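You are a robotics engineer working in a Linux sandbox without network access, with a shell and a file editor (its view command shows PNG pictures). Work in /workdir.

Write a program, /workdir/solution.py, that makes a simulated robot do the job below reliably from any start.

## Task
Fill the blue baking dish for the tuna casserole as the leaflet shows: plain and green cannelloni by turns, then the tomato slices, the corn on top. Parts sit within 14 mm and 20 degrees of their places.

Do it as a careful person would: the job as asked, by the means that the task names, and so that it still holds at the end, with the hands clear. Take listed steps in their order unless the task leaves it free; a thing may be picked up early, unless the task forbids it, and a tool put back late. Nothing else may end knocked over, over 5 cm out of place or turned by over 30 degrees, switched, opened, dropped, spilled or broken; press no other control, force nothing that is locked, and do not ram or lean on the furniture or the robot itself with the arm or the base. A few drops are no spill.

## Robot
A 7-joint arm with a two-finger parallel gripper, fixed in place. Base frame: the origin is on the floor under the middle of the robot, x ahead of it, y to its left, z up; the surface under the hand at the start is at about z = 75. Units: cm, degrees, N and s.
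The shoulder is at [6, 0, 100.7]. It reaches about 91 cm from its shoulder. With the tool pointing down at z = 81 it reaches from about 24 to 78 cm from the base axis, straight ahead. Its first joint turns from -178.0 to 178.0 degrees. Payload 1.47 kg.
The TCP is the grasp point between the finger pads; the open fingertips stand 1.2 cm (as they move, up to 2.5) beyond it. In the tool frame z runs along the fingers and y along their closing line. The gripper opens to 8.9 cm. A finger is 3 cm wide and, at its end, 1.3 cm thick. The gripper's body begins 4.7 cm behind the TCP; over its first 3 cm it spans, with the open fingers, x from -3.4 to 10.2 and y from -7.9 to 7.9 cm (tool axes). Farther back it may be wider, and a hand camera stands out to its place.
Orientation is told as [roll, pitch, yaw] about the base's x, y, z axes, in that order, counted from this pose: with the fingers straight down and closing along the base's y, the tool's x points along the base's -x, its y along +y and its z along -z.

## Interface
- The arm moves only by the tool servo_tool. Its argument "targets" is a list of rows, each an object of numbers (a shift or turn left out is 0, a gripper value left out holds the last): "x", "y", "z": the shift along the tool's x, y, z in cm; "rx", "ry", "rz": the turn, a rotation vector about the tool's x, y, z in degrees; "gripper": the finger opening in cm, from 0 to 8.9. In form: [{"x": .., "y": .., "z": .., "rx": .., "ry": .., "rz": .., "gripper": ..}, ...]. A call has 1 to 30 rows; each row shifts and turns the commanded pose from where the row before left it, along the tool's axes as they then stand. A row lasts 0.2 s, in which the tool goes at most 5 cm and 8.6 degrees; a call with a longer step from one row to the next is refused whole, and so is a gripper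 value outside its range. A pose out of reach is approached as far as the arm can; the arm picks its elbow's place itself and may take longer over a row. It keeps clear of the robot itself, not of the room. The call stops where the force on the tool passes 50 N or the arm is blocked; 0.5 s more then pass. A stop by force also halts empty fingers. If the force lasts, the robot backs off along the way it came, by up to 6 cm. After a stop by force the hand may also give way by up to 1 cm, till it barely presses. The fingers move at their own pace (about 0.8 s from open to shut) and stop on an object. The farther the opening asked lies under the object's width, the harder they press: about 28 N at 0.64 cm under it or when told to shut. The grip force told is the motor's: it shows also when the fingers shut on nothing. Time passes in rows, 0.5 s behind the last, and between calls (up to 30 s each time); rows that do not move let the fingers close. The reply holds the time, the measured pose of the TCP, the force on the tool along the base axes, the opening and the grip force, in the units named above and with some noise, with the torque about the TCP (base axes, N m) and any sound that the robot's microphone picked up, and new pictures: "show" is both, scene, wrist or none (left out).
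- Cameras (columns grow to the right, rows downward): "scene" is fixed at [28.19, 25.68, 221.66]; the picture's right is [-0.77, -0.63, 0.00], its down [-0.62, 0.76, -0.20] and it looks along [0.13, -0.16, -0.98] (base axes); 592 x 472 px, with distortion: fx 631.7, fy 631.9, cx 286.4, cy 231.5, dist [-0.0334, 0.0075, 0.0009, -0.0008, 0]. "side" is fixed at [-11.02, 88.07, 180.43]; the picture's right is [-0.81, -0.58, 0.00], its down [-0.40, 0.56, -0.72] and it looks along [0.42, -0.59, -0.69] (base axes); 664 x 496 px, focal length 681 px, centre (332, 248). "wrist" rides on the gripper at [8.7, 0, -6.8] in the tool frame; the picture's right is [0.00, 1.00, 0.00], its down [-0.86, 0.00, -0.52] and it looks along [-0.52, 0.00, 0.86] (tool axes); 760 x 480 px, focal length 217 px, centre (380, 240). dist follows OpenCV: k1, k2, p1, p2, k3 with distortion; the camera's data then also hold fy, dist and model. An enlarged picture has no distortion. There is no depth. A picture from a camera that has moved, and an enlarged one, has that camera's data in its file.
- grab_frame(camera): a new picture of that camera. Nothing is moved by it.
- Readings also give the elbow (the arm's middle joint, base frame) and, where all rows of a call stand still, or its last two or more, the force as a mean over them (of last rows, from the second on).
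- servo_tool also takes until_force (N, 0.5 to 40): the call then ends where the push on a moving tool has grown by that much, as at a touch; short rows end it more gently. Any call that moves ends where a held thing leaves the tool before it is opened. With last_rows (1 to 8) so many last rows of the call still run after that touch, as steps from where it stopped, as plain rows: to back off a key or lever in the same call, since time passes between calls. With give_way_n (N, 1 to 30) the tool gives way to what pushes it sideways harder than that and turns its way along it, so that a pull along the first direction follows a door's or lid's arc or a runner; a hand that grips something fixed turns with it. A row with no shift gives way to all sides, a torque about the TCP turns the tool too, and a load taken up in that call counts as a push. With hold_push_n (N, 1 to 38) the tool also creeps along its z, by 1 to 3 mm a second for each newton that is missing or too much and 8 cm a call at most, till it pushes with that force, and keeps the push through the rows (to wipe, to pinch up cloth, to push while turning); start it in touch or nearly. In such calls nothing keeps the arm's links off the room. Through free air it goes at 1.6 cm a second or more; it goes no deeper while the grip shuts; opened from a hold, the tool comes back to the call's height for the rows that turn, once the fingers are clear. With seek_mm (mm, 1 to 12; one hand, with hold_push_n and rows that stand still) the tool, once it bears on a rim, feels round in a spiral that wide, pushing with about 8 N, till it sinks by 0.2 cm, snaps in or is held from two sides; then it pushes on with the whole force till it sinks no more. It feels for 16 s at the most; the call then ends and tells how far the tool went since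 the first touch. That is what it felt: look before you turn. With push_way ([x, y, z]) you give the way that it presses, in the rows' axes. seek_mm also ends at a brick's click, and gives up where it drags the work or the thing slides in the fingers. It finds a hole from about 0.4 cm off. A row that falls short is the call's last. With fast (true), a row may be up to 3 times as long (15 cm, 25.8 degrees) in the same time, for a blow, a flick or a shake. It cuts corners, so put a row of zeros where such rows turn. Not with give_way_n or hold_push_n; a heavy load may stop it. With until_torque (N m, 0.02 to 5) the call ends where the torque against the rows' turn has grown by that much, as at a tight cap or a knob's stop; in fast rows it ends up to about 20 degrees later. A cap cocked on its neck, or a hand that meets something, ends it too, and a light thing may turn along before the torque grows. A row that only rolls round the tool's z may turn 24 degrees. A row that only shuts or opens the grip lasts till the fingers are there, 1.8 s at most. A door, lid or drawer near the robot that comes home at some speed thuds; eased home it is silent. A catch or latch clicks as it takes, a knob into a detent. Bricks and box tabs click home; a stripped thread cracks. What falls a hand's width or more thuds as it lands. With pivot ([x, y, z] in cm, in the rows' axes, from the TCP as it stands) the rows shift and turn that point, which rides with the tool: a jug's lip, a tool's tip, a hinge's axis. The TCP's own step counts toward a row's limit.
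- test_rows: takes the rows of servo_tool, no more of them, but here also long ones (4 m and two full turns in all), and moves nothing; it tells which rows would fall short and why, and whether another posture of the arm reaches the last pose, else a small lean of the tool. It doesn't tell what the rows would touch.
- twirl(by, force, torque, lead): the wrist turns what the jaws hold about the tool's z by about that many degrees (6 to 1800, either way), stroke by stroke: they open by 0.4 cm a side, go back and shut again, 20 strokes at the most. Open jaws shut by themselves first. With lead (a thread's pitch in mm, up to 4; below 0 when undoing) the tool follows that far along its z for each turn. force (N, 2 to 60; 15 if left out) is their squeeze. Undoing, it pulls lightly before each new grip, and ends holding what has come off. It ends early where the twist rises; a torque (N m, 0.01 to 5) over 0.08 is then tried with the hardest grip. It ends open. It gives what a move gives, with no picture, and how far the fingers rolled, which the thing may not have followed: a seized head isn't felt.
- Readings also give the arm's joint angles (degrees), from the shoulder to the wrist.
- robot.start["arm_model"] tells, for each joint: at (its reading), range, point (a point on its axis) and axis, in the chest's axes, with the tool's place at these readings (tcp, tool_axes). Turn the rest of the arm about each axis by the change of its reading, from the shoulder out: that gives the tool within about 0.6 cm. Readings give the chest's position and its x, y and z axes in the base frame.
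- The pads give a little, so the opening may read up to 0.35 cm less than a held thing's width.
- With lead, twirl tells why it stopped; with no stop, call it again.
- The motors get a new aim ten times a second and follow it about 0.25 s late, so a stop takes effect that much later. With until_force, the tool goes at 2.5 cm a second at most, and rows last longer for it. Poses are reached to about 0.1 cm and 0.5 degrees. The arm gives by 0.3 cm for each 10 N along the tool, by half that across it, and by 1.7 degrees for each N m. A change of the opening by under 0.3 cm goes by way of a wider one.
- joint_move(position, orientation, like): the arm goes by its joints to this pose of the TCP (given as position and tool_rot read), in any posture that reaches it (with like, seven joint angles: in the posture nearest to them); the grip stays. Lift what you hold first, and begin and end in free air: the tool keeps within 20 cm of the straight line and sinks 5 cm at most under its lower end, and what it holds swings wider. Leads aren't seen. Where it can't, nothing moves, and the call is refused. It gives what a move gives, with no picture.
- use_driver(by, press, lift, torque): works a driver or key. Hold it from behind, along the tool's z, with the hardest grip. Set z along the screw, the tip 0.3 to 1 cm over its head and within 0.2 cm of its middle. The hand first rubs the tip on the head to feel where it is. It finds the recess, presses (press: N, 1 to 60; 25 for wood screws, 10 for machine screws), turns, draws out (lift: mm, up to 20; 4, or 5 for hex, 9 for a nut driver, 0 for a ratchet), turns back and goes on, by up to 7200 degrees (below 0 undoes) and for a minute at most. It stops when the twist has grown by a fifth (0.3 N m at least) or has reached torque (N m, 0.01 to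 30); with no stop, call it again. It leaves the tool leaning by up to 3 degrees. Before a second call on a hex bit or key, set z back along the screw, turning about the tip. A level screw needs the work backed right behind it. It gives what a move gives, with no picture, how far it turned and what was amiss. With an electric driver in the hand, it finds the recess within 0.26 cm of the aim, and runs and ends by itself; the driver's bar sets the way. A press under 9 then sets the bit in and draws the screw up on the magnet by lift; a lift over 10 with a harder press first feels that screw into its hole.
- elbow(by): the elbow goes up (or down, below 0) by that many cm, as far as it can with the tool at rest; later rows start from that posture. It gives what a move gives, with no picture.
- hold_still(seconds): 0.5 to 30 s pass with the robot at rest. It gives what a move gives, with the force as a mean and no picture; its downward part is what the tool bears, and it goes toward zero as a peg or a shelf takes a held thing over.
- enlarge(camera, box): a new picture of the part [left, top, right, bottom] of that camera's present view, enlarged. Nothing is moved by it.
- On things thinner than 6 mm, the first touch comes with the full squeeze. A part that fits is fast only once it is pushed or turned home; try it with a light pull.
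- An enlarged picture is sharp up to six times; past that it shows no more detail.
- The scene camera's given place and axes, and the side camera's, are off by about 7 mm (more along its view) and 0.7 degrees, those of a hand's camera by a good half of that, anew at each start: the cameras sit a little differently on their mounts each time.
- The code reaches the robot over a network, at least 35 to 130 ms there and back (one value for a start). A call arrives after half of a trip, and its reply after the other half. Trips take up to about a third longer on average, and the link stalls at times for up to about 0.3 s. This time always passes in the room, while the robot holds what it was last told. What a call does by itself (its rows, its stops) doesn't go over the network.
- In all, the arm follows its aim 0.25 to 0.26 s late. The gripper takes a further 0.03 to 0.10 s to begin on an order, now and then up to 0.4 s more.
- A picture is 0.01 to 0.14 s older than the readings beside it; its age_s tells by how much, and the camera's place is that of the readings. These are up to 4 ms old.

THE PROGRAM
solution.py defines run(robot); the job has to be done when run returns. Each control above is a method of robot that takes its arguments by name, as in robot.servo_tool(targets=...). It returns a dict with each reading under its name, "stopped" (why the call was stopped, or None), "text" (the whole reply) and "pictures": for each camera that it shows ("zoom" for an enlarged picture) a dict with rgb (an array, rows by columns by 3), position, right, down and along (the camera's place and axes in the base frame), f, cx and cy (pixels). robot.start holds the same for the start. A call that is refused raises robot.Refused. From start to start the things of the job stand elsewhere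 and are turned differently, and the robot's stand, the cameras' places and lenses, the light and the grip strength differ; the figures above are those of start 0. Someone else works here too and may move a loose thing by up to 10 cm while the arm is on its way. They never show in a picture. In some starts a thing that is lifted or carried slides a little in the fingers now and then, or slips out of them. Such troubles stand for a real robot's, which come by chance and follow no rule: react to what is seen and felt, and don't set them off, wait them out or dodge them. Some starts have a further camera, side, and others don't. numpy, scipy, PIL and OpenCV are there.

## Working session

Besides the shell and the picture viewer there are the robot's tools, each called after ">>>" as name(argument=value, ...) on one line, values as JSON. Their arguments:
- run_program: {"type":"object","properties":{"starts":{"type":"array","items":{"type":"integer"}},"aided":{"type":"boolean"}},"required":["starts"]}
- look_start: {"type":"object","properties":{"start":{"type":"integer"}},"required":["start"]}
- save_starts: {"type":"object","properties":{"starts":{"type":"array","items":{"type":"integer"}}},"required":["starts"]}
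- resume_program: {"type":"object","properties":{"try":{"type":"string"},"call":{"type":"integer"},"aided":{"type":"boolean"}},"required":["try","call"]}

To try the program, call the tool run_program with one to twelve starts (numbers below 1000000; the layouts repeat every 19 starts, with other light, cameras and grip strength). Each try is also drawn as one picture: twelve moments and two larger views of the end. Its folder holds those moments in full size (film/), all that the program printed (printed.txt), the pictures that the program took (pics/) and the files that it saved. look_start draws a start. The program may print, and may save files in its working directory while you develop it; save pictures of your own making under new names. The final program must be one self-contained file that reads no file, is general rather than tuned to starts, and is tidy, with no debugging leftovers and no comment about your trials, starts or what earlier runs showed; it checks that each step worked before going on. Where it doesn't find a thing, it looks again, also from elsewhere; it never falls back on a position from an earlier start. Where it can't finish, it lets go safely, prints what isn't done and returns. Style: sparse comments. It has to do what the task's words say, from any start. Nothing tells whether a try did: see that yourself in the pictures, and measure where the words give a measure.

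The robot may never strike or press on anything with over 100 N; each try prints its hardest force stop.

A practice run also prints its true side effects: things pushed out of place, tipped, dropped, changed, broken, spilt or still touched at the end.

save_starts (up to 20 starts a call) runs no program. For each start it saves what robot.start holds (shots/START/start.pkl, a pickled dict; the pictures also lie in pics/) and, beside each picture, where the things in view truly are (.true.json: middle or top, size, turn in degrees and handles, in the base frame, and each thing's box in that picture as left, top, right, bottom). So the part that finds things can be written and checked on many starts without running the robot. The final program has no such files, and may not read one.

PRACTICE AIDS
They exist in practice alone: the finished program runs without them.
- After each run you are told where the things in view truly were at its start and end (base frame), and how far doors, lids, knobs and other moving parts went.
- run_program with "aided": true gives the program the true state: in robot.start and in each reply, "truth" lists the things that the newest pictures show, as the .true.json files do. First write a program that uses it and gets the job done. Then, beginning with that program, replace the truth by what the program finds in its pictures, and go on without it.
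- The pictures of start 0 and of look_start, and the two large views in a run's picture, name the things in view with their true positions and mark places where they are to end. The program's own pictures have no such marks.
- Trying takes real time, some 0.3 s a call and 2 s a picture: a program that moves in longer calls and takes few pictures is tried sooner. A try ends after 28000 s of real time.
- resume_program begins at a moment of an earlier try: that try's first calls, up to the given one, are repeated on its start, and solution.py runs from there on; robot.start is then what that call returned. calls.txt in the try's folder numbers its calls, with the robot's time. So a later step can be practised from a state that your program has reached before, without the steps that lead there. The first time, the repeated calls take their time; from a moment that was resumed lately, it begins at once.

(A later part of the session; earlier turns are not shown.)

```bash
cd /workdir; cat src/c_plans.py
```

```text
# ---------------------------------------------------------------- planning

@dataclass
class Move:
    """Where the hand goes for a part: to grasp it or, with a shift, to push or drag it."""
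    tool: Pose
    opening: float
    shift: np.ndarray | None = None
    from_above: bool = False


def gripped_width(kind):
    return 3.1 if kind in TUBES else float(SIZE[kind][0]) + 0.05


def level_axes(part):
    """The part's axes without the roll and slight tilt that pictures can't tell."""
    if part.tilt < 4:
        return turn(UP * part.yaw)
    if part.kind not in TUBES:
        return part.axes
    x = part.axes[:, 0]
    y = heading(part.yaw + 90)
    return np.column_stack([x, y, np.cross(x, y)])


def board_tops(views, points):
    """Height of the table, or of a cutting board on it, under each point."""
    tops = np.full(len(points), TABLE)
    for view, (colour, thickness) in itertools.product(views, BOARDS.items()):
        pixels = view.project(at_height(points, TABLE + thickness))
        board = sample(view.maps[colour], pixels) * (1 - sample(view.hand, pixels, 1.0))
        tops[board > 0.5] = TABLE + thickness
    return tops


def surroundings(point, things):
    """The dish and leaflet, and the parts near the point."""
    return ([thing for thing in things if thing.kind not in SIZE],
            [thing for thing in things if thing.kind in SIZE and distance_to(thing, point) < 16])


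def fingertips(opening):
    return np.array([(x, side * (opening / 2 + out), tip_reach(opening))
                     for x in (-1.5, 0, 1.5) for side in (-1, 1) for out in (0.0, 0.75)])


def way_in(tool):
    return [tool.moved(UP * -back) for back in (0, 0.6, 1.2, 2.5, 4.5, 7, 10)]


def strain(tool, opening, present, failed):
    """Cost of a pose for the arm: its stretch, the wrist's twist, and failures at like poses."""
    balls = hand_balls(opening)
    margin = min(reach_margin(tool), reach_margin(tool.moved(UP * -10)))
    if margin < 0 or (tool.world(balls[:, :3])[:, 2] - balls[:, 3]).min() < TABLE - 0.4:
        return np.inf
    alike = [tool.axes[:, 1] @ old.axes[:, 1] for old in failed if flat_distance(tool.at, old.at) < 2.5]
    twist = posture(tool)[3]
    return (0.5 * max(0.0, 1.2 - margin) + (twist / 120) ** 4 + 0.003 * abs(twist - posture(present)[3])
            + sum(2.0 + 0.5 * cosine for cosine in alike if abs(cosine) > 0.9))


@functools.cache
def grasp_options(kind, leaning):
    """Ways to hold a part, as (cost, (tool pose in the part's frame, opening on the way in))."""
    width, options = gripped_width(kind), []
    if kind in TUBES:
        choices = itertools.product((0, 180), (0, -10, 10, -20, 20, -30, 30), (0, -7, 7, -14, 14, -19, 19, -24, 24),
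                                    (0, -1.5, 1.5, -3, 3, -4.2, 4.2, -5.2, 5.2))
    else:
        pitches = range(-90, 91, 15) if leaning else (0, -10, 10, -20, 20, -30, 30, 38, 45, 50)
        choices = itertools.product(range(0, 360, 15), pitches, [0], [0])
    for spin, pitch, roll, shift in choices:
        sine, cosine = np.sin(np.radians(pitch)), np.cos(np.radians(pitch))
        # Where the part's middle lies on the pads: to one side, and behind their tips.
        if kind in TUBES:
            holds = [(0.0, 0.5 - 0.6 * abs(sine), 0.0)]
        elif leaning:
            holds = [(aside, depth, 0.6 * aside ** 2 + 2 * (0.8 - depth) ** 2)
                     for aside in (-1.45, -0.9, 0, 0.9, 1.45) for depth in (-0.1, 0.35, 0.8)]
        else:
            # A slanted pad takes a slice near its low corner, which stays above the table.
            aside = np.clip(-3 * sine, -1.0, 1.0)
            holds = [(aside, (SIZE[kind][2] / 2 - 0.2 - (1.5 - abs(aside)) * abs(sine)) / cosine, 0.0)]
        hand = turn(UP * spin) @ FINGERS_DOWN @ turn([0, pitch, 0]) @ turn([roll, 0, 0])
        for aside, depth, cost in holds:
            tool = Pose((shift, 0, 0) - hand @ (aside, 0, tip_reach(width) - depth), hand)
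            cost += 0.03 * abs(pitch) + 0.05 * abs(roll) + 0.3 * abs(shift) + max(0.0, abs(shift) - 3)
            options += [(cost + extra, (tool, round(width + slack, 1))) for slack, extra in ((1.8, 0.0), (1.1, 0.6))]
    return options


def leans(part):
    """Whether it is a slice propped up on something, not one that merely overhangs a board."""
    return part.kind not in TUBES and part.tilt > (12 if part.at[2] > TABLE + 2.8 else 25)


def plan_grasp(part, things, views, present, failed):
    """The (cost, move) of the safest grasp."""
    walls, parts = surroundings(part.at, things)
    dish = next(wall for wall in walls if wall.kind == "dish")
    frame, width = Pose(part.at, level_axes(part)), gripped_width(part.kind)
    floor = min(part.at[2] - SIZE[part.kind][2] / 2, TABLE + 1.0)

    def penalty(option):
        tool, opening = frame.carrying(option[0]), option[1]
        if tool.axes[2, 2] > -np.cos(np.radians(55)):
            return np.inf
        tips = tool.world(np.vstack([fingertips(opening), fingertips(width)]))
        astride = (within(dish, tips) != within(dish, part.at)) & (tips[:, 2] < TABLE + DISH_RIM)
        if astride.any() or clearance([tool], opening, parts) < -0.3:
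            return np.inf
        off_walls = min(clearance(way_in(tool), opening, walls), clearance([tool], width, walls))
        room = min(off_walls, clearance(way_in(tool), opening, parts))
        if off_walls < 0 or room < -0.3:
            return np.inf
        tops = board_tops(views, tips)
        tops[(tops > TABLE) & (tops < floor + 0.4) & (part.tilt < 4)] = floor
        sunk = max(0.0, float((tops - tips[:, 2]).max()))
        return (6 * max(0.0, 0.8 - room) ** 2 + 0.1 * max(0.0, 3.0 - room) + 4 * sunk
                + strain(tool, opening, present, failed))

    cost, option = cheapest(grasp_options(part.kind, leans(part)), penalty)
    return cost, option and Move(frame.carrying(option[0]), option[1])


def plan_push(part, shift, things, present, failed):
    """The (cost, move) by which the shut fingers push the part from behind, or drag it from above."""
    walls, parts = surroundings(part.at, things)
    ahead, left = heading(bearing(shift)), heading(bearing(shift) + 90)
    top, options = top_of(part), []
    slants = [(roll, pitch) for roll in (0, 12, 22, -12) for pitch in (0, -15, 15)] + [(0, -35), (0, 35)]
    for facing, (roll, pitch) in itertools.product((90, -90), slants):
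        axes = tool_axes(bearing(shift) + facing, (pitch * left - roll * ahead)[:2])
        tip, cost = tip_reach(0.0) * axes[:, 2], 0.02 * abs(roll) + 0.05 * abs(pitch)
        # Depths count from the part's top to the middle of the leading edge.
        edge = (fingertips(0.0) @ axes[2]).min() + 1.5 * abs(axes[2, 0])
        for aside, depth in itertools.product((0, -0.7, 0.7, -1.4, 1.4), (0.7, 0.5, 0.3)):
            options.append((cost + abs(aside) + 8 * (0.7 - depth) ** 2,
                            (Pose(at_height(part.at + aside * left, top - depth - edge), axes), -ahead)))
        options.append((cost + 5, (Pose(part.at - tip, axes), UP)))

    def touching(tool, back):
        distance = 9.0
        for _ in range(6):
            distance -= clearance([Pose(tool.at + distance * back, tool.axes)], 0.0, [part])
        return Pose(tool.at + distance * back, tool.axes)

    def penalty(option):
        if clearance(option[:1], 0.0, [part]) > -0.05:
            return np.inf
        tool = touching(*option)
        stroke = [Pose(tool.at + share * shift, tool.axes) for share in (0.3, 0.6, 1.0)]
        off_walls, off_parts = clearance(way_in(tool) + stroke, 0.0, walls), clearance(way_in(tool), 0.0, parts)
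        if off_walls < 0.05 or off_parts < -0.15:
            return np.inf
        return 2 * max(0.0, 0.5 - off_walls) + max(0.0, 0.3 - off_parts) + strain(tool, 0.0, present, failed)

    cost, option = cheapest(options, penalty)
    return cost, option and Move(touching(*option), 0.0, shift, option[1] is UP)


def plan_freeing(part, things, present, failed):
    """A push that takes a hemmed-in part to where it can be grasped, or None."""
    walls, parts = surroundings(part.at, things)
    dish = next(wall for wall in walls if wall.kind == "dish")
    points = part.world(corners(part.kind)[::3] * 0.85)
    beside = [other for other in parts if other.at[2] > points[:, 2].min() - 0.3]
    towards_edge = -heading(azimuth(dish.at))

    def rams(shift, other):
        swept = np.vstack([points + share * shift for share in (0.3, 0.6, 1.0)])
        return distance_to(other, swept).min() < min(0.0, distance_to(other, points).min()) - 0.2

    def penalty(shift):
        cost = plan_push(part, shift, things, present, failed)[0]
        if cost < np.inf:
            cost += np.clip(plan_grasp(replace(part, at=part.at + shift), things, [], present, [])[0] - 5, 0, 12)
        return cost

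    options = []
    for length, angle in itertools.product((2.0, 4.5, 8.0), range(0, 360, 45)):
        shift = length * heading(angle + (part.yaw if part.kind in TUBES else dish.yaw))
        if within(dish, part.at + shift) == within(dish, part.at) and not any(rams(shift, wall) for wall in walls):
            options.append((0.3 * np.linalg.norm(shift) + 0.5 * max(0.0, shift @ towards_edge)
                            + 4 * sum(rams(shift, other) for other in beside), shift))
    shift = cheapest(options, penalty)[1]
    return None if shift is None else plan_push(part, shift, things, present, failed)[1]


def as_gripped(tool, part):
    """The part in the tool frame once the pads have centred and squared it."""
    held = tool.relative(Pose(part.at, level_axes(part), part.kind))
    up = held.axes[:, 2]
    x = np.cross((0, 1, 0), up)
    x /= np.linalg.norm(x)
    return Pose(held.at * (1, 0, 1), np.column_stack([x, np.cross(up, x), up]), part.kind)


def plan_lift(tool, held, things):
    """Where to take the part first: a little up, and out from under anything that overhangs it."""
    walls, parts = surroundings(tool.at, things)
    width = gripped_width(held.kind)
    wanted = min(0.8, clearance([tool], width, walls, held) - 0.1)

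    def penalty(shift):
        out = [Pose(tool.at + shift * share, tool.axes) for share in (0.3, 0.6, 1.0)]
        away = [out[-1].moved(UP * -back) for back in np.arange(0.8, 8, 0.8)]
        return (50 * max(0.0, wanted - clearance(out, width, walls, held))
                + 50 * max(0.0, min(wanted, 0.0) - clearance(away, width, walls, held))
                + (shift[:2].any() and 2 * max(0.0, 1.5 - clearance(away, width, walls + parts, held))))

    shifts = [(0.0, UP * 1.0)] + [(length, UP * 1.0 + length * heading(angle))
                                  for length in (1.5, 3.0, 4.5, 6.5) for angle in range(0, 360, 30)]
    return Pose(tool.at + cheapest(shifts, penalty)[1], tool.axes)


def plan_release(aim, held, things, present, way=UP):
    """The (cost, (tool pose, fall)) that lets the held part go low and close to its aim.

    The hand comes and goes along `way`.
    """
    tube = held.kind in TUBES
    if tube:
        spins, swings = (0, 180), itertools.product((0, -4, 4, -7, 7, -10, 10), (0, -7, 7))
        shifts, falls = [(0, 0)], np.arange(0, 2.5, 0.2)
    else:
        spins, swings = range(0, 360, 15), [(0, 0), (-5, 0), (5, 0), (0, -8), (0, 8)]
        shifts, falls = itertools.product((-0.5, -0.25, 0, 0.25, 0.5), repeat=2), (0, 0.3, 0.6)
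    opening, twist = gripped_width(held.kind) + RELEASE_GAP, posture(present)[3]
    walls, parts = surroundings(aim.at, things)
    beside = [] if tube else [part for part in parts if part.at[2] > aim.at[2] - 0.7]
    arrived = flat_distance(present.at, aim.at) < 4

    places = []
    for x, y in shifts:
        place = aim.world((x, y, 0))
        gap = min((distance_to(part, at_height(place, part.at[2])) for part in beside), default=9.0)
        crowding = max(0.0, SIZE[held.kind][0] / 2 + 0.2 - gap) if beside else 0.0
        places.append((2 * np.hypot(x, y) + 4 * (x * x + y * y) + 12 * crowding, place))

    options = []
    for (roll, pitch), spin in itertools.product(swings, spins):
        hand = aim.axes @ turn(UP * spin) @ held.axes.T @ turn([roll, pitch, 0])
        offset = hand @ held.at
        tool = Pose(aim.at - offset, hand)
        if reach_margin(tool) < 1.0:
            continue
        own = posture(tool)[3]
        cost = (0.01 * (roll ** 2 + pitch ** 2) + 0.02 * tool.tilt + (own / 120) ** 4
                + 0.002 * abs(own - twist) + 1.5 * (arrived and abs(own - twist) > 20))
        options += [(cost + extra + fall * (0.5 if tube else 3), (place - offset, hand, fall))
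                    for extra, place in places for fall in falls]

    def penalty(option):
        at, hand, fall = option
        tools = [Pose(at + UP * fall + way * rise, hand) for rise in (0, 0.4, 0.8, 2, 3.5, 6)]
        room = clearance(tools, opening - RELEASE_GAP, walls)
        return (20 * max(0.0, 0.15 - room) + 4 * max(0.0, (0.4 if tube else 1.0) - room) ** 2
                + 8 * max(0.0, (0.15 if tube else 0.05) - clearance(tools[:1], opening, parts))
                + max(0.0, 0.5 - clearance(tools[:1], opening, beside)))

    cost, option = cheapest(options, penalty)
    if option is None:
        return cost, None
    at, hand, fall = option
    return cost, (Pose(at + UP * fall, hand), fall)
```

```bash
cd /workdir; cat src/d_job.py
```

```text
# ---------------------------------------------------------------- the job

class Setback(Exception):
    """A step didn't work and has to be tried afresh."""


def layers():
    """The leaflet's places in the dish's frame, whose x points right as seen from the front."""
    grid = [(x, y) for y in (2.8, -2.8) for x in (-7.0, 7.0, 0.0)]
    return {"cannelloni": [lying((3.5 * i - 8.75, 0, 1.8), 90, TUBES[i % 2]) for i in range(6)],
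            "tomato slices": [lying((x, y, 3.5), 0, "tomato") for x, y in grid],
            "corn": [lying((x, y, 4.9), 0, "corn") for x, y in grid]}


def sits_at(part, place, distance, angle):
    twist = abs(wrap(part.yaw - place.yaw, 180)) if part.kind in TUBES else 0.0
    return (part.kind == place.kind and np.linalg.norm(part.at - place.at) < distance
            and abs(part.at[2] - place.at[2]) < 0.92 and np.hypot(twist, part.tilt) < angle)


def settled(part, level, view):
    """One picture tells height poorly, so a part that seems near this level is taken to be at it."""
    return slid_to(part, level, view) if abs(part.at[2] - level) < 0.25 * SIZE[part.kind][2] + 0.25 else None


class Cook:
    def __init__(self, robot):
        self.arm = Arm(robot)
        self.mount, self.wood = np.zeros(6), None
        self.dish = self.leaflet = None
        self.parts = []
        self.wanted = list(SIZE)
        self.places = []
        self.held = self.taken_from = None
        self.unsure = self.dish_sought = False
        self.cleared = []
        self.failed_grasps = []
        self.corrections = Counter()

    # Moving and looking

    def things(self, but=None):
        return [thing for thing in (self.dish, self.leaflet, *self.parts) if thing and thing is not but]

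    def in_dish(self, part):
        on_rim = part.at[2] > TABLE + DISH_RIM and distance_to(self.dish, part.at) < 2.5
        return bool(on_rim or within(self.dish, part.at))

    def check(self, arrived=True):
        if self.held and self.arm.opening < gripped_width(self.held.kind) - 1.25:
            lost, self.held = self.arm.tool.carrying(self.held), None
            self.arm.grip(gripped_width(lost.kind))
            z = TABLE + 1.5 + (self.places[0].at[2] if self.in_dish(lost) else 0.0)
            self.parts.append(lying(at_height(lost.at, z), lost.yaw, lost.kind))
            raise Setback(f"the {lost.kind} part slipped out")
        if not arrived:
            raise Setback(self.arm.reply["stopped"])

    def travel(self, goal, opening=None, **options):
        widest = max(self.arm.opening, opening or 0.0)
        self.check(self.arm.follow(route(self.arm.tool, goal, widest, self.things(), self.held), opening))
        for _ in range(3):
            if not self.arm.is_at(goal):
                self.arm.settle()
                self.check(self.arm.go(goal, stride=1.5))
        self.check(self.arm.go(goal, **options))
        if not self.arm.is_at(goal):
            raise Setback("the arm fell short")

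    def look(self, goal, opening=None):
        self.travel(goal, opening, show="wrist")
        view = View(self.arm.reply["pictures"]["wrist"], self.arm.tool, self.arm.opening, self.mount, self.wood)
        self.wood = view.wood
        return view

    def enlarged(self, view):
        """The dish in the view that was just taken, in more detail."""
        pixels = view.project(self.dish.world(corners("dish")))
        box = np.clip([pixels.min(axis=0) - 15, pixels.max(axis=0) + 15], 0, np.array(view.hand.shape[::-1]) - 1)
        picture = self.arm.robot.enlarge(camera="wrist", box=box.astype(int).ravel().tolist())["pictures"]["zoom"]
        return View(picture, view.tool, view.opening, self.mount, self.wood)

    def look_out(self, around, radius=47.0, lean=25.0):
        return self.look(looking_out(radius, around, SURVEY_HEIGHT, lean))

    def rise(self, height):
        """Draw back along the fingers till the TCP is at this height."""
        tool = self.arm.tool
        if tool.at[2] < height:
            back = min(10.0, (height - tool.at[2]) / abs(tool.axes[2, 2]))
            self.check(self.arm.go(tool.moved(UP * -back), stride=2.5))

    def lift_off(self, way=UP, height=CARRY_HEIGHT + 2.5):
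        tool = self.arm.tool
        self.check(self.arm.go(Pose(tool.at + way * (height - tool.at[2]), tool.axes), stride=2.0))

    # Finding things

    def get_ready(self):
        for around, radius in ((20.0, 47.0), (-10.0, 38.0), (50.0, 43.0)):
            try:
                self.lift_off(height=SURVEY_HEIGHT + 3)
                self.arm.unwind(looking_out(45.0, around, SURVEY_HEIGHT + 3))
                return self.survey(around, radius)
            except (Setback, self.arm.robot.Refused) as setback:
                print(f"Looking again: {setback}.")
        raise Setback("the work place can't be made out")

    def survey(self, around, radius):
        """Find the dish, the leaflet behind it and the loose parts, and set up the camera."""
        self.dish = self.search_dish(around)
        views = [self.look_out(azimuth(self.dish.at) + side, radius) for side in (35, 0, -35)]
        self.leaflet = find_leaflet(views, self.dish)[0]
        self.calibrate_camera()
        for view in views:
            view.remount(self.mount)
        self.leaflet, score = find_leaflet(views, self.dish)
        if score < 0.48:
            raise Setback("the leaflet can't be found")
        if self.dish.axes[:, 0] @ self.leaflet.axes[:, 0] < 0:
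            self.dish = lying(self.dish.at, self.dish.yaw + 180, "dish")
        for view in views:
            self.take_stock(view, self.dish.at, 65.0, forget=False)

    def search_dish(self, around):
        for side, radius in ((0, 36), (40, 36), (-40, 36), (0, 47), (40, 47), (-40, 47), (75, 40), (-75, 40)):
            dish = find_dish(self.look_out(around + side, radius), SHOULDER, 75.0, self.load())
            if dish:
                return dish
        raise Setback("the dish can't be found")

    def calibrate_camera(self):
        for _ in range(4):
            around, views = azimuth(self.dish.at), []
            for twist, z in ((-75, 92.0), (0, 97.0), (75, 92.0)):
                at = at_height(self.dish.at - 3 * heading(around + twist), z)
                views.append(self.look(Pose(at, tool_axes(around + twist))))
            dish = find_dish(views[1], self.dish.at, 28.0)
            if dish:
                mount, dish, share = calibrate(dish, views, self.mount)
                if share > 0.82:
                    self.mount, self.dish = mount, dish
                    return
            self.dish = self.search_dish(around)
        raise Setback("the camera can't be set up on the dish")

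    def load(self):
        return [self.arm.tool.carrying(self.held)] if self.held else []

    def track_dish(self, view):
        """Find the dish anew; its contents go with it. Returns how far it has moved."""
        old = self.dish
        # Right after a search from afar, less proof is needed that it is still there.
        dish = find_dish(view, old.at, 28.0, [self.leaflet, *self.load()], [old], 0.35 if self.dish_sought else 0.55)
        self.dish_sought = dish is None
        dish = dish or self.search_dish(azimuth(old.at))
        dish = lying(dish.at, old.yaw + wrap(dish.yaw - old.yaw, 180), "dish")
        self.parts = [dish.carrying(old.relative(part)) if self.in_dish(part) else part for part in self.parts]
        self.dish = dish
        return np.inf if self.dish_sought else flat_distance(dish.at, old.at) + abs(wrap(dish.yaw - old.yaw)) / 6

    def take_stock(self, view, middle, radius, forget=True):
        """Bring the list of parts outside the dish up to date; returns those seen."""
        covers = [self.dish, self.leaflet]
        found = [part for kind in self.wanted for part in find_parts(view, kind, middle, radius, TABLE + 0.5, covers)
                 if not self.in_dish(part) and flat_distance(part.at, SHOULDER) < 92]
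        hidden = view.hidden(covers)

        def outdated(old):
            return (any(coincide(part, old, 2.5) for part in found)
                    or forget and old.kind in self.wanted and flat_distance(old.at, middle) < radius - 5
                    and view.in_sight(old, hidden) > 0.85)

        self.parts = [part for part in self.parts if self.in_dish(part) or not outdated(part)] + found
        return found

    def kinds(self):
        return {place.kind for place in self.places}

    def layer(self):
        return [part for part in self.parts if part.kind in self.kinds() and self.in_dish(part)]

    def level(self):
        return TABLE + self.places[0].at[2]

    def match(self, parts, tolerances):
        """Returns the places that none of these parts sits at, and the parts that sit at none."""
        unfilled, strays = [], list(parts)
        for place in self.places:
            tolerance = tolerances[min(self.corrections[place], len(tolerances) - 1)]
            right = [part for part in strays if sits_at(part, self.dish.carrying(place), *tolerance)]
            if right:
                strays.remove(right[0])
            else:
                unfilled.append(place)
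        return unfilled, strays

    def look_into_dish(self, along=0.0):
        """Returns the view and whether the dish had moved."""
        for attempt in range(4):
            options = []
            for facing in (self.dish.yaw + 90, self.dish.yaw - 90):
                at = at_height(self.dish.world((along, 0, 0)) - 4.5 * heading(facing), 90.5 if along else 89.5)
                tool = Pose(at, tool_axes(facing))
                twist = posture(tool)[3]
                options.append((2 * abs(twist) + abs(twist - posture(self.arm.tool)[3]), tool))
            view = self.look(min(options, key=lambda option: option[0])[1])
            moved = self.track_dish(view)
            if moved < 2.5:
                return view, attempt > 0 or moved > 0.5
        raise Setback("the dish doesn't stay in sight")

    def glance(self, view):
        """The present layer's parts, if one view shows each that is expected at a place; else None."""
        seen = [settled(part, self.level(), view) for kind in sorted(self.kinds())
                for part in find_parts(view, kind, self.dish.at, 17.0, self.level() - SIZE[kind][2] / 2,
                                       [replace(self.dish, kind="rim")]) if self.in_dish(part)]
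        if all(seen) and len(seen) == len(self.layer()) and not self.match(seen, TOLERANCES)[1]:
            return seen
        return None

    def examine(self, view):
        """The present layer's parts, however they lie, from this view and two more."""
        views = [self.enlarged(view)]
        for along in (8.0, -8.0):
            view, moved = self.look_into_dish(along)
            if moved:
                raise Setback("the dish has moved")
            views.append(self.enlarged(view))
        strays = self.match(self.layer(), [ALLOWED])[1]
        believed = [part for part in self.layer() if part not in strays]
        return study(views, self.dish, believed, self.kinds(), self.level())

    def inspect(self):
        """See what lies in the present layer; closely where there is doubt, and at its end."""
        view, _ = self.look_into_dish()
        seen = None if self.unsure or len(self.layer()) >= len(self.places) else self.glance(view)
        if seen is None:
            seen = self.examine(view)
        self.parts = [part for part in self.parts if part not in self.layer()] + seen
        self.unsure = False

    def choose(self, kind):
        """The loose part of this kind that is easiest to take; looks round if none is known."""
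        around = azimuth(self.dish.at)
        lookouts = [(0, 47, 25), (-35, 47, 25), (35, 47, 25), (-25, 33, 0), (25, 33, 0),
                    (-25, 62, 20), (25, 62, 20), (-60, 45, 10), (60, 45, 10), None]
        for lookout in lookouts:
            loose = [part for part in self.parts if part.kind == kind and not self.in_dish(part)]
            if loose:
                return cheapest([(0.05 * flat_distance(part.at, self.dish.at), part) for part in loose],
                                lambda part: min(50.0, self.best_grasp(part)[0]))[1]
            if lookout:
                self.take_stock(self.look_out(around + lookout[0], *lookout[1:]), self.dish.at, 65.0)
        raise Setback(f"no {kind} part is found within reach")

    # Picking and placing

    def sight(self, part, view):
        """The loose part, or its nearest like, as this close view shows it."""
        seen = [other for other in self.take_stock(view, part.at, 17.0) if other.kind == part.kind]
        nearest = min(seen, key=lambda other: flat_distance(other.at, part.at), default=None)
        if nearest and flat_distance(nearest.at, part.at) < 2.5:
            return nearest
        self.parts = self.parts_but(part)
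        fitted, share = fit_part(part, [view], [self.dish, self.leaflet])
        if share > 0.6:
            self.parts.append(fitted)
            return fitted
        if nearest:
            return nearest
        raise Setback(f"the {part.kind} part isn't where it was")

    def parts_but(self, part):
        return [other for other in self.parts if other is not part]

    def best_grasp(self, part, views=()):
        return plan_grasp(part, self.things(part), views, self.arm.tool, self.failed_grasps)

    def blocker(self, part):
        """The neighbour to set aside so that a leaning slice can be grasped, or None."""
        def cost(without):
            rest = [thing for thing in self.things(part) if thing not in without]
            return min(20.0, plan_grasp(part, rest, [], self.arm.tool, [])[0])

        if not leans(part) or (present := cost([])) < 6:
            return None
        beside = [other for other in self.layer()
                  if other is not part and flat_distance(other.at, part.at) < 7 and self.best_grasp(other)[0] < 10]
        if not beside or cost(beside) > min(10.0, present - 2):
            return None
        return min(beside, key=lambda other: cost([other]) + flat_distance(other.at, part.at))

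    def plan_move(self, part, place, views):
        """Grasp the part if there is room; else push it home, or to where there is room."""
        cost, move = self.best_grasp(part, views)
        scene, target = (self.things(part), self.arm.tool, self.failed_grasps), self.dish.carrying(place)
        push = None
        if cost > 4 and sits_at(part, target, 3.0, 16.0):
            push = plan_push(part, at_height(target.at - part.at, 0.0), *scene)[1]
        if cost > 10 and not push:
            push = plan_freeing(part, *scene)
        if not (push or move):
            self.parts = self.parts_but(part)
            raise Setback(f"there's no room to grasp the {part.kind} part")
        return push or move

    def approach(self, part, place):
        """Close in on a loose part till two views agree on it. Returns it and the move."""
        views = []
        for _ in range(6):
            move = self.plan_move(part, place, views)
            if len(views) == 2 or self.in_dish(part):
                return part, move
            self.failed_grasps.append(move.tool)
            view = self.look(move.tool.moved(UP * (-4.5 if views else -10.0)), move.opening)
            seen = self.sight(part, view)
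            self.failed_grasps.pop()
            views = [*views, view] if flat_distance(seen.at, part.at) < 1.2 else [view]
            part = seen
            if len(views) == 2:
                both, share = fit_part(part, views, [self.dish, self.leaflet])
                if share > 0.5:
                    part.at, part.axes = both.at, both.axes
        raise Setback(f"the {part.kind} part doesn't keep still")

    def push(self, part, move):
        self.failed_grasps.append(move.tool)
        self.travel(move.tool.moved(UP * -5.0), move.opening)
        reach = 1.0 if move.from_above else 0.0
        if self.arm.feel(move.tool.moved(UP * reach)) > reach + 1.3:
            raise Setback(f"the fingers are held up at the {part.kind} part")
        force = {"hold_push_n": 3.0} if move.from_above else {"until_force": 10.0}
        self.arm.go(Pose(self.arm.tool.at + move.shift, move.tool.axes), stride=0.25, **force)
        part.at = part.at + move.shift
        self.lift_off()

    def pick(self, part, move):
        tool, opening, width = move.tool, move.opening, gripped_width(part.kind)
        self.failed_grasps.append(tool)
        self.travel(tool.moved(UP * (-6.0 if self.in_dish(part) else -3.5)), opening)
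        # The fingertips swing forward as they close. Beside a flat slice the table is felt for first.
        swing = tip_reach(width) - tip_reach(opening)
        beyond = 0.0 if part.kind in TUBES or leans(part) else swing + 0.65
        short = self.arm.feel(tool.moved(UP * beyond))
        if short > (1.0 if beyond else 0.6):
            raise Setback(f"a finger is held up beside the {part.kind} part")
        if beyond or self.arm.reply["stopped"]:
            on_table = part.tilt < 4 and not self.in_dish(part)
            back = max(swing + 0.15, 0.0 if on_table else beyond - short - 0.15)
            self.arm.go(self.arm.tool.moved(UP * -back))
        self.arm.grip(width - 1.5)
        if not width - 1.1 < self.arm.opening < width + 0.3:
            self.arm.grip(opening)
            raise Setback(f"the fingers missed the {part.kind} part")
        self.parts = self.parts_but(part)
        self.held, self.taken_from = as_gripped(self.arm.tool, part), self.arm.tool
        self.check(self.arm.go(plan_lift(self.arm.tool, self.held, self.things()), stride=1.0))
        if self.arm.reply["ft_force"][2] < -6.0:
            self.arm.go(self.taken_from, stride=1.0)
            self.let_go()
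            raise Setback(f"the {part.kind} part is caught")
        self.rise(CARRY_HEIGHT + 2.0)
        self.failed_grasps.pop()
        if part.tilt < 4 and tool.tilt < 4 and not self.in_dish(part):
            self.cleared.append(lying(part.at, part.yaw, part.kind))

    def held_askew(self):
        """Whether the part had to be taken so awkwardly that it is better gripped anew."""
        up = self.held.axes[:, 2]
        return (abs(up[1]) > np.sin(np.radians(8)) or abs(up[0]) > np.sin(np.radians(22))
                or abs(self.held.local(np.zeros(3))[0]) > 3.6 or self.held_on_edge())

    def held_on_edge(self):
        return self.held.kind in TUBES and self.arm.opening < 2.85

    def park(self):
        """Set the part down where another has lain. Returns whether there was such a place."""
        # A slice held steeply is set down on its edge, to fall flat.
        pitch = np.degrees(np.arctan2(self.held.axes[0, 2], -self.held.axes[2, 2]))
        self.held.axes = turn([0, pitch - np.clip(pitch, -45, 45), 0]) @ self.held.axes
        options = []
        for spot in self.cleared:
            roomy = spot.kind in TUBES or self.held.kind not in TUBES
            if roomy and all(distance_to(thing, spot.at) > 3.0 for thing in self.things()):
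                lift = (SIZE[self.held.kind][2] - SIZE[spot.kind][2]) / 2
                # A tube held on edge is set down rolled over, to fall flat.
                change = (0, 0, lift + 0.5, 30, 0, 0) if self.held_on_edge() else (0, 0, lift)
                aim = replace(spot.moved(np.array(change)), kind=self.held.kind)
                cost, release = plan_release(aim, self.held, self.things(), self.arm.tool)
                if release and reach_margin(Pose(aim.at, tool_axes(azimuth(aim.at)))) > 4:
                    options.append((cost + 0.03 * flat_distance(aim.at, self.arm.tool.at), release[0]))
        if not options:
            return False
        tool = min(options, key=lambda option: option[0])[1]
        self.travel(Pose(tool.at + UP * 6, tool.axes))
        self.set_down(Pose(tool.at - UP * 0.6, tool.axes))
        return True

    def set_down(self, tool):
        self.arm.feel(tool)
        self.check()
        self.let_go()
        self.rise(CARRY_HEIGHT + 2.0)

    def aim_for(self, place, attempt):
        """Where to let go: a little off the walls, tubes clear of each other, corn on its slice."""
        x, y, z = place.at
        others = [self.dish.relative(part) for part in self.parts if self.in_dish(part)]
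        if place.kind in TUBES:
            # The tubes lie closer than drawn, which leaves room for a finger beside the last.
            tubes = [part.at[0] for part in others if part.kind in TUBES and part.at[2] < z + 1.0]
            least = max((other + 3.2 for other in tubes if x - 5 < other < x - 1.5), default=-np.inf)
            most = min((other - 3.2 for other in tubes if x + 1.5 < other < x + 5), default=np.inf)
            wanted = np.clip(0.949 * x, least, most) if least < most else (least + most) / 2
            x = np.clip(wanted, max(x - 0.9, -8.35), min(x + 0.9, 8.35))
        else:
            below = [part.at for part in others if part.kind == "tomato" and flat_distance(part.at, place.at) < 1.5]
            x, y = (place.at[:2] + below[0][:2]) / 2 if below else (0.975 * x, 1.03 * y)
        return self.dish.carrying(replace(place, at=np.array([x * (1 - 0.025 * attempt), y, z])))

    def hover(self, place, attempt):
        """Carry the part over its place and see how it hangs. Returns the release and the way out."""
        looked = False
        for _ in range(6):
            aim = self.aim_for(place, attempt)
            way = UP - 0.012 * place.at[0] * self.dish.axes[:, 0]
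            release = plan_release(aim, self.held, self.things(), self.arm.tool, way)[1]
            if release is None:
                raise Setback("the place is out of reach")
            tool, fall = release
            above = Pose(tool.at + way * (CARRY_HEIGHT - aim.at[2] - fall), tool.axes)
            if looked and flat_distance(above.at, self.arm.tool.at) < 2.0 and angle_between(above, self.arm.tool) < 25:
                self.travel(above)
                return tool, fall, way
            view = self.look(above)
            held, share = fit_held(self.load()[0], view)
            if share > 0.4:
                was_askew, self.held = self.held_askew(), view.tool.relative(held)
                if self.held_askew() and not was_askew:
                    raise Setback(f"the {held.kind} part has shifted in the fingers")
            looked = self.track_dish(view) < 2.5
        raise Setback("the hand can't be lined up with the place")

    def put(self, place):
        for attempt in range(3):
            tool, fall, way = self.hover(place, attempt)
            beyond = 0.0 if fall else 0.5
            short = self.arm.feel(Pose(tool.at - way * beyond, tool.axes)) - beyond
            self.check()
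            if short < (0.7 if attempt < 2 else 1.6):
                self.let_go(fall)
                self.lift_off(way)
                return
            self.lift_off(way)
        raise Setback("something is in the way in the dish")

    def let_go(self, fall=0.0):
        part, self.held = self.load()[0], None
        self.parts.append(replace(part, at=part.at - UP * fall))
        self.arm.grip(self.arm.opening + RELEASE_GAP)

    def put_back(self):
        if not self.park():
            self.travel(self.taken_from.moved(UP * -8.0))
            self.set_down(self.taken_from.moved(UP * 0.3))

    # The layers

    def improve(self, unfilled, strays):
        """Move one part: a stray in the dish if there is one, else the next in the leaflet's order."""
        homes = {stray: min(homes, key=lambda place: flat_distance(self.dish.world(place.at), stray.at))
                 for stray in strays if (homes := [place for place in unfilled if place.kind == stray.kind])}
        if homes:
            part = max(homes, key=lambda stray: stray.at[2] - 0.7 * self.corrections[homes[stray]])
            place = homes[part]
            self.unsure = True
            if blocker := self.blocker(part):
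                self.pick(blocker, self.best_grasp(blocker)[1])
                self.put_back()
                return
            self.corrections[place] += 1
        else:
            place = unfilled[0]
            part = self.choose(place.kind)
        part, move = self.approach(part, place)
        if move.shift is not None:
            self.push(part, move)
            return
        # A part that lay on others is set aside till these have been looked at.
        piled = self.in_dish(part) and part.at[2] > self.level() + 0.6
        self.pick(part, move)
        if not ((piled or self.held_askew()) and self.park()):
            self.put(place)

    def fill(self, places):
        """Lay one layer. Returns whether the next can go on it."""
        self.places, self.failed_grasps = places, []
        for _ in range(6 * len(places)):
            try:
                self.rise(CARRY_HEIGHT)
                if self.held:
                    self.put_back()
                self.inspect()
                unfilled, strays = self.match(self.layer(), TOLERANCES)
                if not unfilled:
                    self.wanted = [kind for kind in self.wanted if kind not in self.kinds()]
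                    return True
                self.improve(unfilled, strays)
            except Setback as setback:
                self.unsure = True
                print(f"Trying again: {setback}.")
        return False

    def withdraw(self):
        if self.held:
            self.put_back()
        self.rise(CARRY_HEIGHT + 2.0)
        self.travel(stance(36.0, azimuth(self.arm.tool.at), 103.0))


def run(robot):
    cook, left = Cook(robot), layers()
    try:
        cook.get_ready()
        for name, places in layers().items():
            firm = cook.fill(places)
            left[name] = cook.match(cook.layer(), [ALLOWED])[0]
            if not firm:
                break
    except Exception as trouble:
        print(f"Giving up: {trouble!r}.")
    try:
        cook.withdraw()
    except (Setback, robot.Refused) as trouble:
        print(f"The hand couldn't withdraw fully: {trouble}.")
    missing = [f"{name} ({len(places)} places)" for name, places in left.items() if places]
    print("Not done: " + ", ".join(missing) + "." if missing else "The dish is filled.")
```

```bash
cd /workdir; cat src/z_dev.py; cat dev/sub.py; cat dev/ev9.py; cat dev/ev2.sh; cat dev/worst.py; ls runs | tail -20; ls dev
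```

```text
# ======== development tail (not part of the final program)
import pickle, time, traceback, builtins
np.set_printoptions(precision=2, suppress=True, linewidth=200)
_KN = {'plain': 'plain', 'spina': 'green', 'tomat': 'tomato', 'corn ': 'corn', 'blue ': 'dish'}
_LOG, _LOOKS, _ST = [], [], dict(cook=None, calls=0)
def _log(*a):
    c = _ST['cook']; t = c.arm.reply['clock'] if c else 0
    _LOG.append('%5.0f #%d ' % (t, _ST['calls']) + ' '.join(str(x) for x in a))
def print(*a):
    _log('>>', *a); _ST['prints'] = _ST.get('prints', 0) + 1
    if _ST['prints'] < 5 or not str(a[0]).startswith('Trying'): builtins.print(*a)
def _truth(cook, part):
    T = [t for t in cook.arm.reply.get('truth') or [] if _KN.get(t['name'][:5]) == part.kind]
    if not T: return None
    t = min(T, key=lambda t: flat_distance(t['centre'], part.at))
    return t if flat_distance(t['centre'], part.at) < 4 else None
def _err(cook, part):
    t = _truth(cook, part)
    if t is None: return 'n/a'
    c = np.array(t['centre'], float)
    if part.kind == 'dish': c[2] = TABLE
    yaw = wrap(part.yaw - t['yaw'] - (90 if part.kind in TUBES else 0), 180) if part.kind in ('dish', *TUBES) else 0
    return '%s yaw %.0f tilt %.0f/%s' % ((part.at - c) @ cook.arm.tool.axes, yaw, part.tilt, t['tilt'])
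def _wrap(cls, name, after):
    f = getattr(cls, name)
    def g(self, *a, **k):
        r = f(self, *a, **k); after(self, r, *a, **k); return r
    setattr(cls, name, g)
def _init(self, r, *a): _ST['cook'] = self
_wrap(Cook, '__init__', _init)
def _read(self, r, reply):
    _ST['calls'] += 1
    s = reply.get('stopped')
    if s and 'as much as was asked' not in s: _log('STOP', s[:150], self.tool.at, reply['ft_force'], self.opening)
    if 'sound' in reply and reply['sound']: _log('SOUND', reply['sound'])
_wrap(Arm, 'read', _read)
def _look(self, v, *a, **k):
    _LOOKS.append(dict(call=_ST['calls'] - 1, p=v.tool.at, R=v.tool.axes, opening=v.opening, mount=self.mount, truth=self.arm.reply.get('truth'),
        things=[(t.kind, t.at, t.axes) for t in self.things()], held=self.held and (self.held.kind, self.held.at, self.held.axes), wood=self.wood))
_wrap(Cook, 'look', _look)
_wrap(Cook, 'get_ready', lambda s, r: _log('READY mount', s.mount, 'dish', s.dish.at[:2], '%.0f' % s.dish.yaw, 'leaflet', s.leaflet.at[:2], '%.0f' % s.leaflet.yaw, {k: sum(p.kind == k for p in s.parts) for k in SIZE}))
_wrap(Cook, 'approach', lambda s, r, p, pl: _log('PICK' if r[1].shift is None else ('DRAG %s' if r[1].from_above else 'PUSH %s') % (r[1].shift @ s.dish.axes)[:2], r[0].kind, s.dish.local(r[0].at), 'err', _err(s, r[0]), 'post', posture(r[1].tool)[[0, 3, 4, 5]].round(), r[1].opening, 'J', np.round(s.arm.reply['joint angles']).astype(int), 'E', np.round(s.arm.reply['elbow']).astype(int)))
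_is_at = Arm.is_at
def is_at(self, goal):
    r = _is_at(self, goal)
    if not r: _log('SHORT', goal.local(self.tool.at), '%.0f' % angle_between(goal, self.tool), 'post', posture(goal).round(), 'joints', np.round(self.reply['joint angles']).astype(int), np.round(self.reply['elbow']))
    return r
Arm.is_at = is_at
_wrap(Cook, 'blocker', lambda s, r, p: r and _log('BLOCKER', s.dish.local(r.at)))
_wrap(Cook, 'park', lambda s, r: _log('PARK', r))
_wrap(Arm, 'feel', lambda s, r, g: _log('  feel short %.2f' % r, 'off', g.local(s.tool.at)[:2], 'F', s.reply['ft_force'], 'touch' if s.reply['stopped'] else ''))
_wrap(Arm, 'grip', lambda s, r, o: _log('  grip %.2f -> %.2f' % (o, s.opening), s.reply['grasp_force'], 'F', s.reply['ft_force']))
def _hover(s, r, place, attempt):
    tool, fall, way = r; q = s.dish.relative(tool.carrying(s.held))
    _log('PUT', place.at[:2], 'at', q.at, 'tilt %.0f fall %.1f' % (q.tilt, fall), 'held', s.held.at, 'post', posture(tool)[[0, 3, 4, 5]].round())
_wrap(Cook, 'hover', _hover)
def _track(s, r, v):
    if r > 0.5: _log('  dish moved %.1f' % r)
    if s.held: _log('  over: dish', _err(s, s.dish), '| held', _err(s, s.load()[0]))
_wrap(Cook, 'track_dish', _track)
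def _inspect(s, r):
    out = []
    for p in s.layer():
        pl = min((pl for pl in s.places if pl.kind == p.kind), key=lambda pl: flat_distance(s.dish.world(pl.at), p.at))
        t = _truth(s, p); d = [t for t in s.arm.reply.get('truth') or [] if t['name'][:4] == 'blue']
        tr = ''
        if t and d:
            D = lying(at_height(d[0]['centre'], TABLE), s.dish.yaw + wrap(d[0]['yaw'] - s.dish.yaw, 180)); tr = '(%.1f)' % np.linalg.norm(D.local(t['centre']) - pl.at)
        e = s.dish.local(p.at) - pl.at
        out.append((pl.at[1], pl.at[0], '%s%.1f,%.1f,%.1f/%.0f%s' % (p.kind[0], *e, p.tilt, tr)))
    _log('SEE', *[o[2] for o in sorted(out)])
_wrap(Cook, 'inspect', _inspect)
_STUDIES = []
def _enc(v):
    return dict(p=v.tool.at, R=v.tool.axes, opening=v.opening, mount=_ST['cook'].mount, wood=_ST['cook'].wood, truth=_ST['cook'].arm.reply.get('truth'),
        pic=dict(f=v.focal, cx=v.centre[0] + .5, cy=v.centre[1] + .5, position=v.given.at, right=v.given.axes[:, 0], down=v.given.axes[:, 1], along=v.given.axes[:, 2],
        jpg=cv2.imencode('.jpg', v.rgb.astype(np.uint8)[..., ::-1], [cv2.IMWRITE_JPEG_QUALITY, 97, cv2.IMWRITE_JPEG_SAMPLING_FACTOR, cv2.IMWRITE_JPEG_SAMPLING_FACTOR_444])[1]))
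_study = study
def study(views, dish, believed, kinds, level):
    t0 = time.process_time(); r = _study(views, dish, believed, kinds, level); c = _ST['cook']
    _STUDIES.append(dict(why='run', views=[_enc(v) for v in views], things=[(t.kind, t.at, t.axes) for t in c.things()], kinds=sorted(kinds), dish=(dish.at, dish.axes), call=_ST['calls'], level=level - TABLE, result=[(t.kind, t.at, t.axes) for t in r]))
    _log('STUDY', len(_STUDIES) - 1, '%d->%d' % (len(believed), len(r)), 'unsure' * c.unsure, '%.0fs' % (time.process_time() - t0)); return r
def _enl(s, r, v): _ST['calls'] += 1
_wrap(Cook, 'enlarged', _enl)
_fit_held = fit_held
def fit_held(part, view):
    r = _fit_held(part, view); d = part.relative(r[0])
    _log('  held change', d.at, '%.0f' % angle_between(part, r[0]), 'share %.2f' % r[1]); return r
PROVOKE = 0.0
_rng = np.random.default_rng()
_follow = Arm.follow
def follow(self, poses, opening=None, **options):
    c = _ST['cook']
    if c and c.held and len(poses) > 3 and not options and _rng.random() < PROVOKE:
        near = [i for i, p in enumerate(poses[:-1]) if box_distance(c.dish.local(p.carrying(c.held).at)[:2], DISH_OUTER) < 4.5 and p.at[2] > 84]
        if near and flat_distance(poses[0].at, poses[-1].at) > 5:
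            k = int(_rng.choice(near)); rows = []; w = gripped_width(c.held.kind)
            for a, b in itertools.pairwise([self.tool, *poses[:k + 1]]):
                step = a.relative(b); rows.append(dict(zip(("x", "y", "z", "rx", "ry", "rz"), np.r_[step.at, Rotation.from_matrix(step.axes).as_rotvec(degrees=True)].tolist())))
            rows += [dict(gripper=w + 1.0), {}, dict(gripper=w - 1.5), {}]
            if len(rows) <= 30:
                self.read(self.robot.servo_tool(targets=rows)); _log('PROVOKED at', c.dish.local(c.load()[0].at), c.held.kind); return True
    return _follow(self, poses, opening, **options)
Arm.follow = follow
WEDGE = True
_put = Cook.put
def put(self, place):
    k = self.held.kind
    if WEDGE and k not in TUBES and len(self.layer()) >= _ST.setdefault('at' + k, int(_rng.integers(1, 5))) and not _ST.get(k):
        _ST[k] = True
        at = self.dish.world((_rng.choice([-1, 1]) * _rng.uniform(9.2, 10.4), _rng.uniform(-3.2, 3.2), 9.6))
        axes = tool_axes(azimuth(at) + _rng.uniform(-40, 40))
        self.travel(Pose(at - axes @ self.held.at, axes)); w = gripped_width(k)
        self.arm.read(self.arm.robot.servo_tool(targets=[dict(gripper=w + 1.0), {}, dict(gripper=w - 1.5), {}])); _log('PROVOKED at', self.dish.local(self.load()[0].at), k); self.check()
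    return _put(self, place)
Cook.put = put
def _guard(name):
    f = getattr(Cook, name)
    def g(self, *a):
        try: return f(self, *a)
        except Setback: raise
        except Exception: _log(traceback.format_exc()); builtins.print(traceback.format_exc()[-600:]); raise
    setattr(Cook, name, g)
_guard('fill'); _guard('get_ready')
FIRST_LAYER, ONLY_STRAYS = 0, False
_fill, _improve = Cook.fill, Cook.improve
def fill(self, places):
    _ST['layer'] = _ST.get('layer', -1) + 1
    if _ST['layer'] >= FIRST_LAYER:
        self.unsure = self.unsure or ONLY_STRAYS
        return _fill(self, places)
    self.cleared += [lying(self.dish.world((x, -15, 1.2)), 0, 'plain') for x in (-8, 8)] * ONLY_STRAYS
    self.places = places; self.parts += [self.dish.carrying(p) for p in places]
    self.wanted = [kind for kind in self.wanted if kind not in self.kinds()]; return True
def improve(self, unfilled, strays):
    if ONLY_STRAYS and not strays and len(unfilled) < 2: raise KeyError('no strays left')
    return _improve(self, unfilled, strays)
Cook.fill, Cook.improve = fill, improve
_run = run
def run(robot):
    t0 = time.process_time()
    try: _run(robot)
    except Exception: _log(traceback.format_exc()); builtins.print(traceback.format_exc()[-600:])
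    _log('END cpu %.0f' % (time.process_time() - t0))
    open('log.txt', 'w').write('\n'.join(_LOG) + '\n'); pickle.dump(_LOOKS, open('looks.pkl', 'wb')); pickle.dump(_STUDIES, open('studies.pkl', 'wb'))
def sub(p,*pairs):
    p='/workdir/src/'+p; s=open(p).read()
    for a,b in pairs:
        assert s.count(a)==1,(p,a,s.count(a))
        s=s.replace(a,b)
    open(p,'w').write(s)
def between(p,a,b,new):
    p='/workdir/src/'+p; s=open(p).read(); i=s.index(a); j=s.index(b,i) if b else len(s)
    open(p,'w').write(s[:i]+new+s[j:])
from lk import *
from multiprocessing import Pool
def job(r):
    rng=np.random.default_rng(0); n=bad=none=0; k=0; B=[]
    for l in looks(r):
        if 'file' not in l or not l['mount'].any(): continue
        dish=[Pose(a,x,k) for k,a,x in l['things'] if k=='dish'][0]
        if flat_distance(l['p'],dish.at)>11 or l['p'][2]>95: continue
        k+=1
        if k%2: continue
        w=getview(r,l); cov=[t for t in w.things if t.kind=='leaflet']+([w.tool.carrying(w.held)] if w.held else [])
        g=dish.moved(np.array([rng.choice([-1,1])*rng.uniform(2,9),rng.normal()*.5,0,0,0,0])); d=find_dish(w,g.at,28.0,cov,[g]); n+=1
        u=find_dish(w,dish.at,28.0,cov,[dish])
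        if u is None or flat_distance(u.at,dish.at)>0.5: B.append(('UNMOVED',l['call'],u and round(flat_distance(u.at,dish.at),1)))
        if d is None: none+=1
        elif flat_distance(d.at,dish.at)>0.7: bad+=1; B.append((l['call'],round(flat_distance(d.at,dish.at),1)))
    return '%s n%d none %d bad %s'%(r[-9:],n,none,B)
with Pool(2) as Q: print(*Q.map(job,sorted(glob.glob('/workdir/runs/028*')),1),sep='\n')
#!/bin/bash
# only the unusual events, with what follows
./ev.sh "$@" | awk '{l[NR]=$0} END{for(i=1;i<=NR;i++){ if (l[i]~/PROVOKED|BLOCKER|SHORT|>>|PUSH|DRAG|PARK|STOP|moved|END/ || (l[i]~/SEE/ && l[i]~/[ptgc]-?[0-9]/ && l[i]!=last)) {k[i]=1; if (l[i]~/SEE/ && l[i+1]~/PICK.* \[-?[0-9]\.|PICK.* \[-?1[0-9]\.[0-9]* -?[0-9]\./) k[i+1]=1}} for(i=1;i<=NR;i++) if(k[i]) print l[i]}' | grep -v "slipped out" | sed -E 's/ \[[-0-9. ]*\] [0-9.]+$//'
# worst.py run-prefix : worst true end errors (aided runs), from all looks' truth
from lk import *
for d in sorted(glob.glob('/workdir/runs/%s*'%sys.argv[1])):
    L=pickle.load(open(d+'/looks.pkl','rb')); out=[]
    D=[Pose(a,x) for k,a,x in L[-1]['things'] if k=='dish'][0]
    T=[t for l in L[-3:] for t in l['truth']]; td=[t for t in T if t['name'][:4]=='blue'][-1]
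    D=lying(at_height(td['centre'],TABLE),D.yaw+wrap(td['yaw']-D.yaw,180))
    for name,places in layers().items():
        e=[]
        for p in places:
            c=[(np.linalg.norm(D.local(t['centre'])-p.at),t) for t in T if KN.get(t['name'][:5])==p.kind]
            dist,t=min(c,key=lambda a:a[0]) if c else (9,None)
            if dist<2.5: e.append((dist,min(t['tilt'],180-t['tilt'])))
        out.append('%d: %.1f/%d'%(len(e),max(a for a,b in e),max(b for a,b in e)) if e else '-')
    print(d[-9:],*out,sep='  ')
028_start2022
028_start2023
028_start2024
028_start2027
028_start2029
028_start2031
029_start2018
029_start2019
029_start2025
029_start2026
029_start2028
029_start2030
029_start2032
029_start2033
030_start2034
030_start2035
030_start2036
030_start2040
030_start2042
030_start2047
base.py
cal.pkl
clip.py
col.pkl
col.py
e.py
ev.sh
ev1.py
ev2.py
ev2.sh
ev3.pkl
ev3.py
ev4.pkl
ev4.py
ev5.py
ev6.py
ev7.py
ev8.py
ev9.py
exp1.py
exp2.py
exp3.py
exp_head.py
geo.py
grip.py
lay.py
leaf.pkl
leaf.py
leaf2.py
lg.sh
light.py
lk.py
pl.py
pl2.py
prof.py
rect.py
sh3.py
sh4.py
sh5.py
shapefit.py
sheet.py
show.py
sol.py
st.py
stu.py
study_core.py
sub.py
t1.py
t2.py
t3.py
t4.py
tile.py
truemount.pkl
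tubes.py
v.py
worst.py
```

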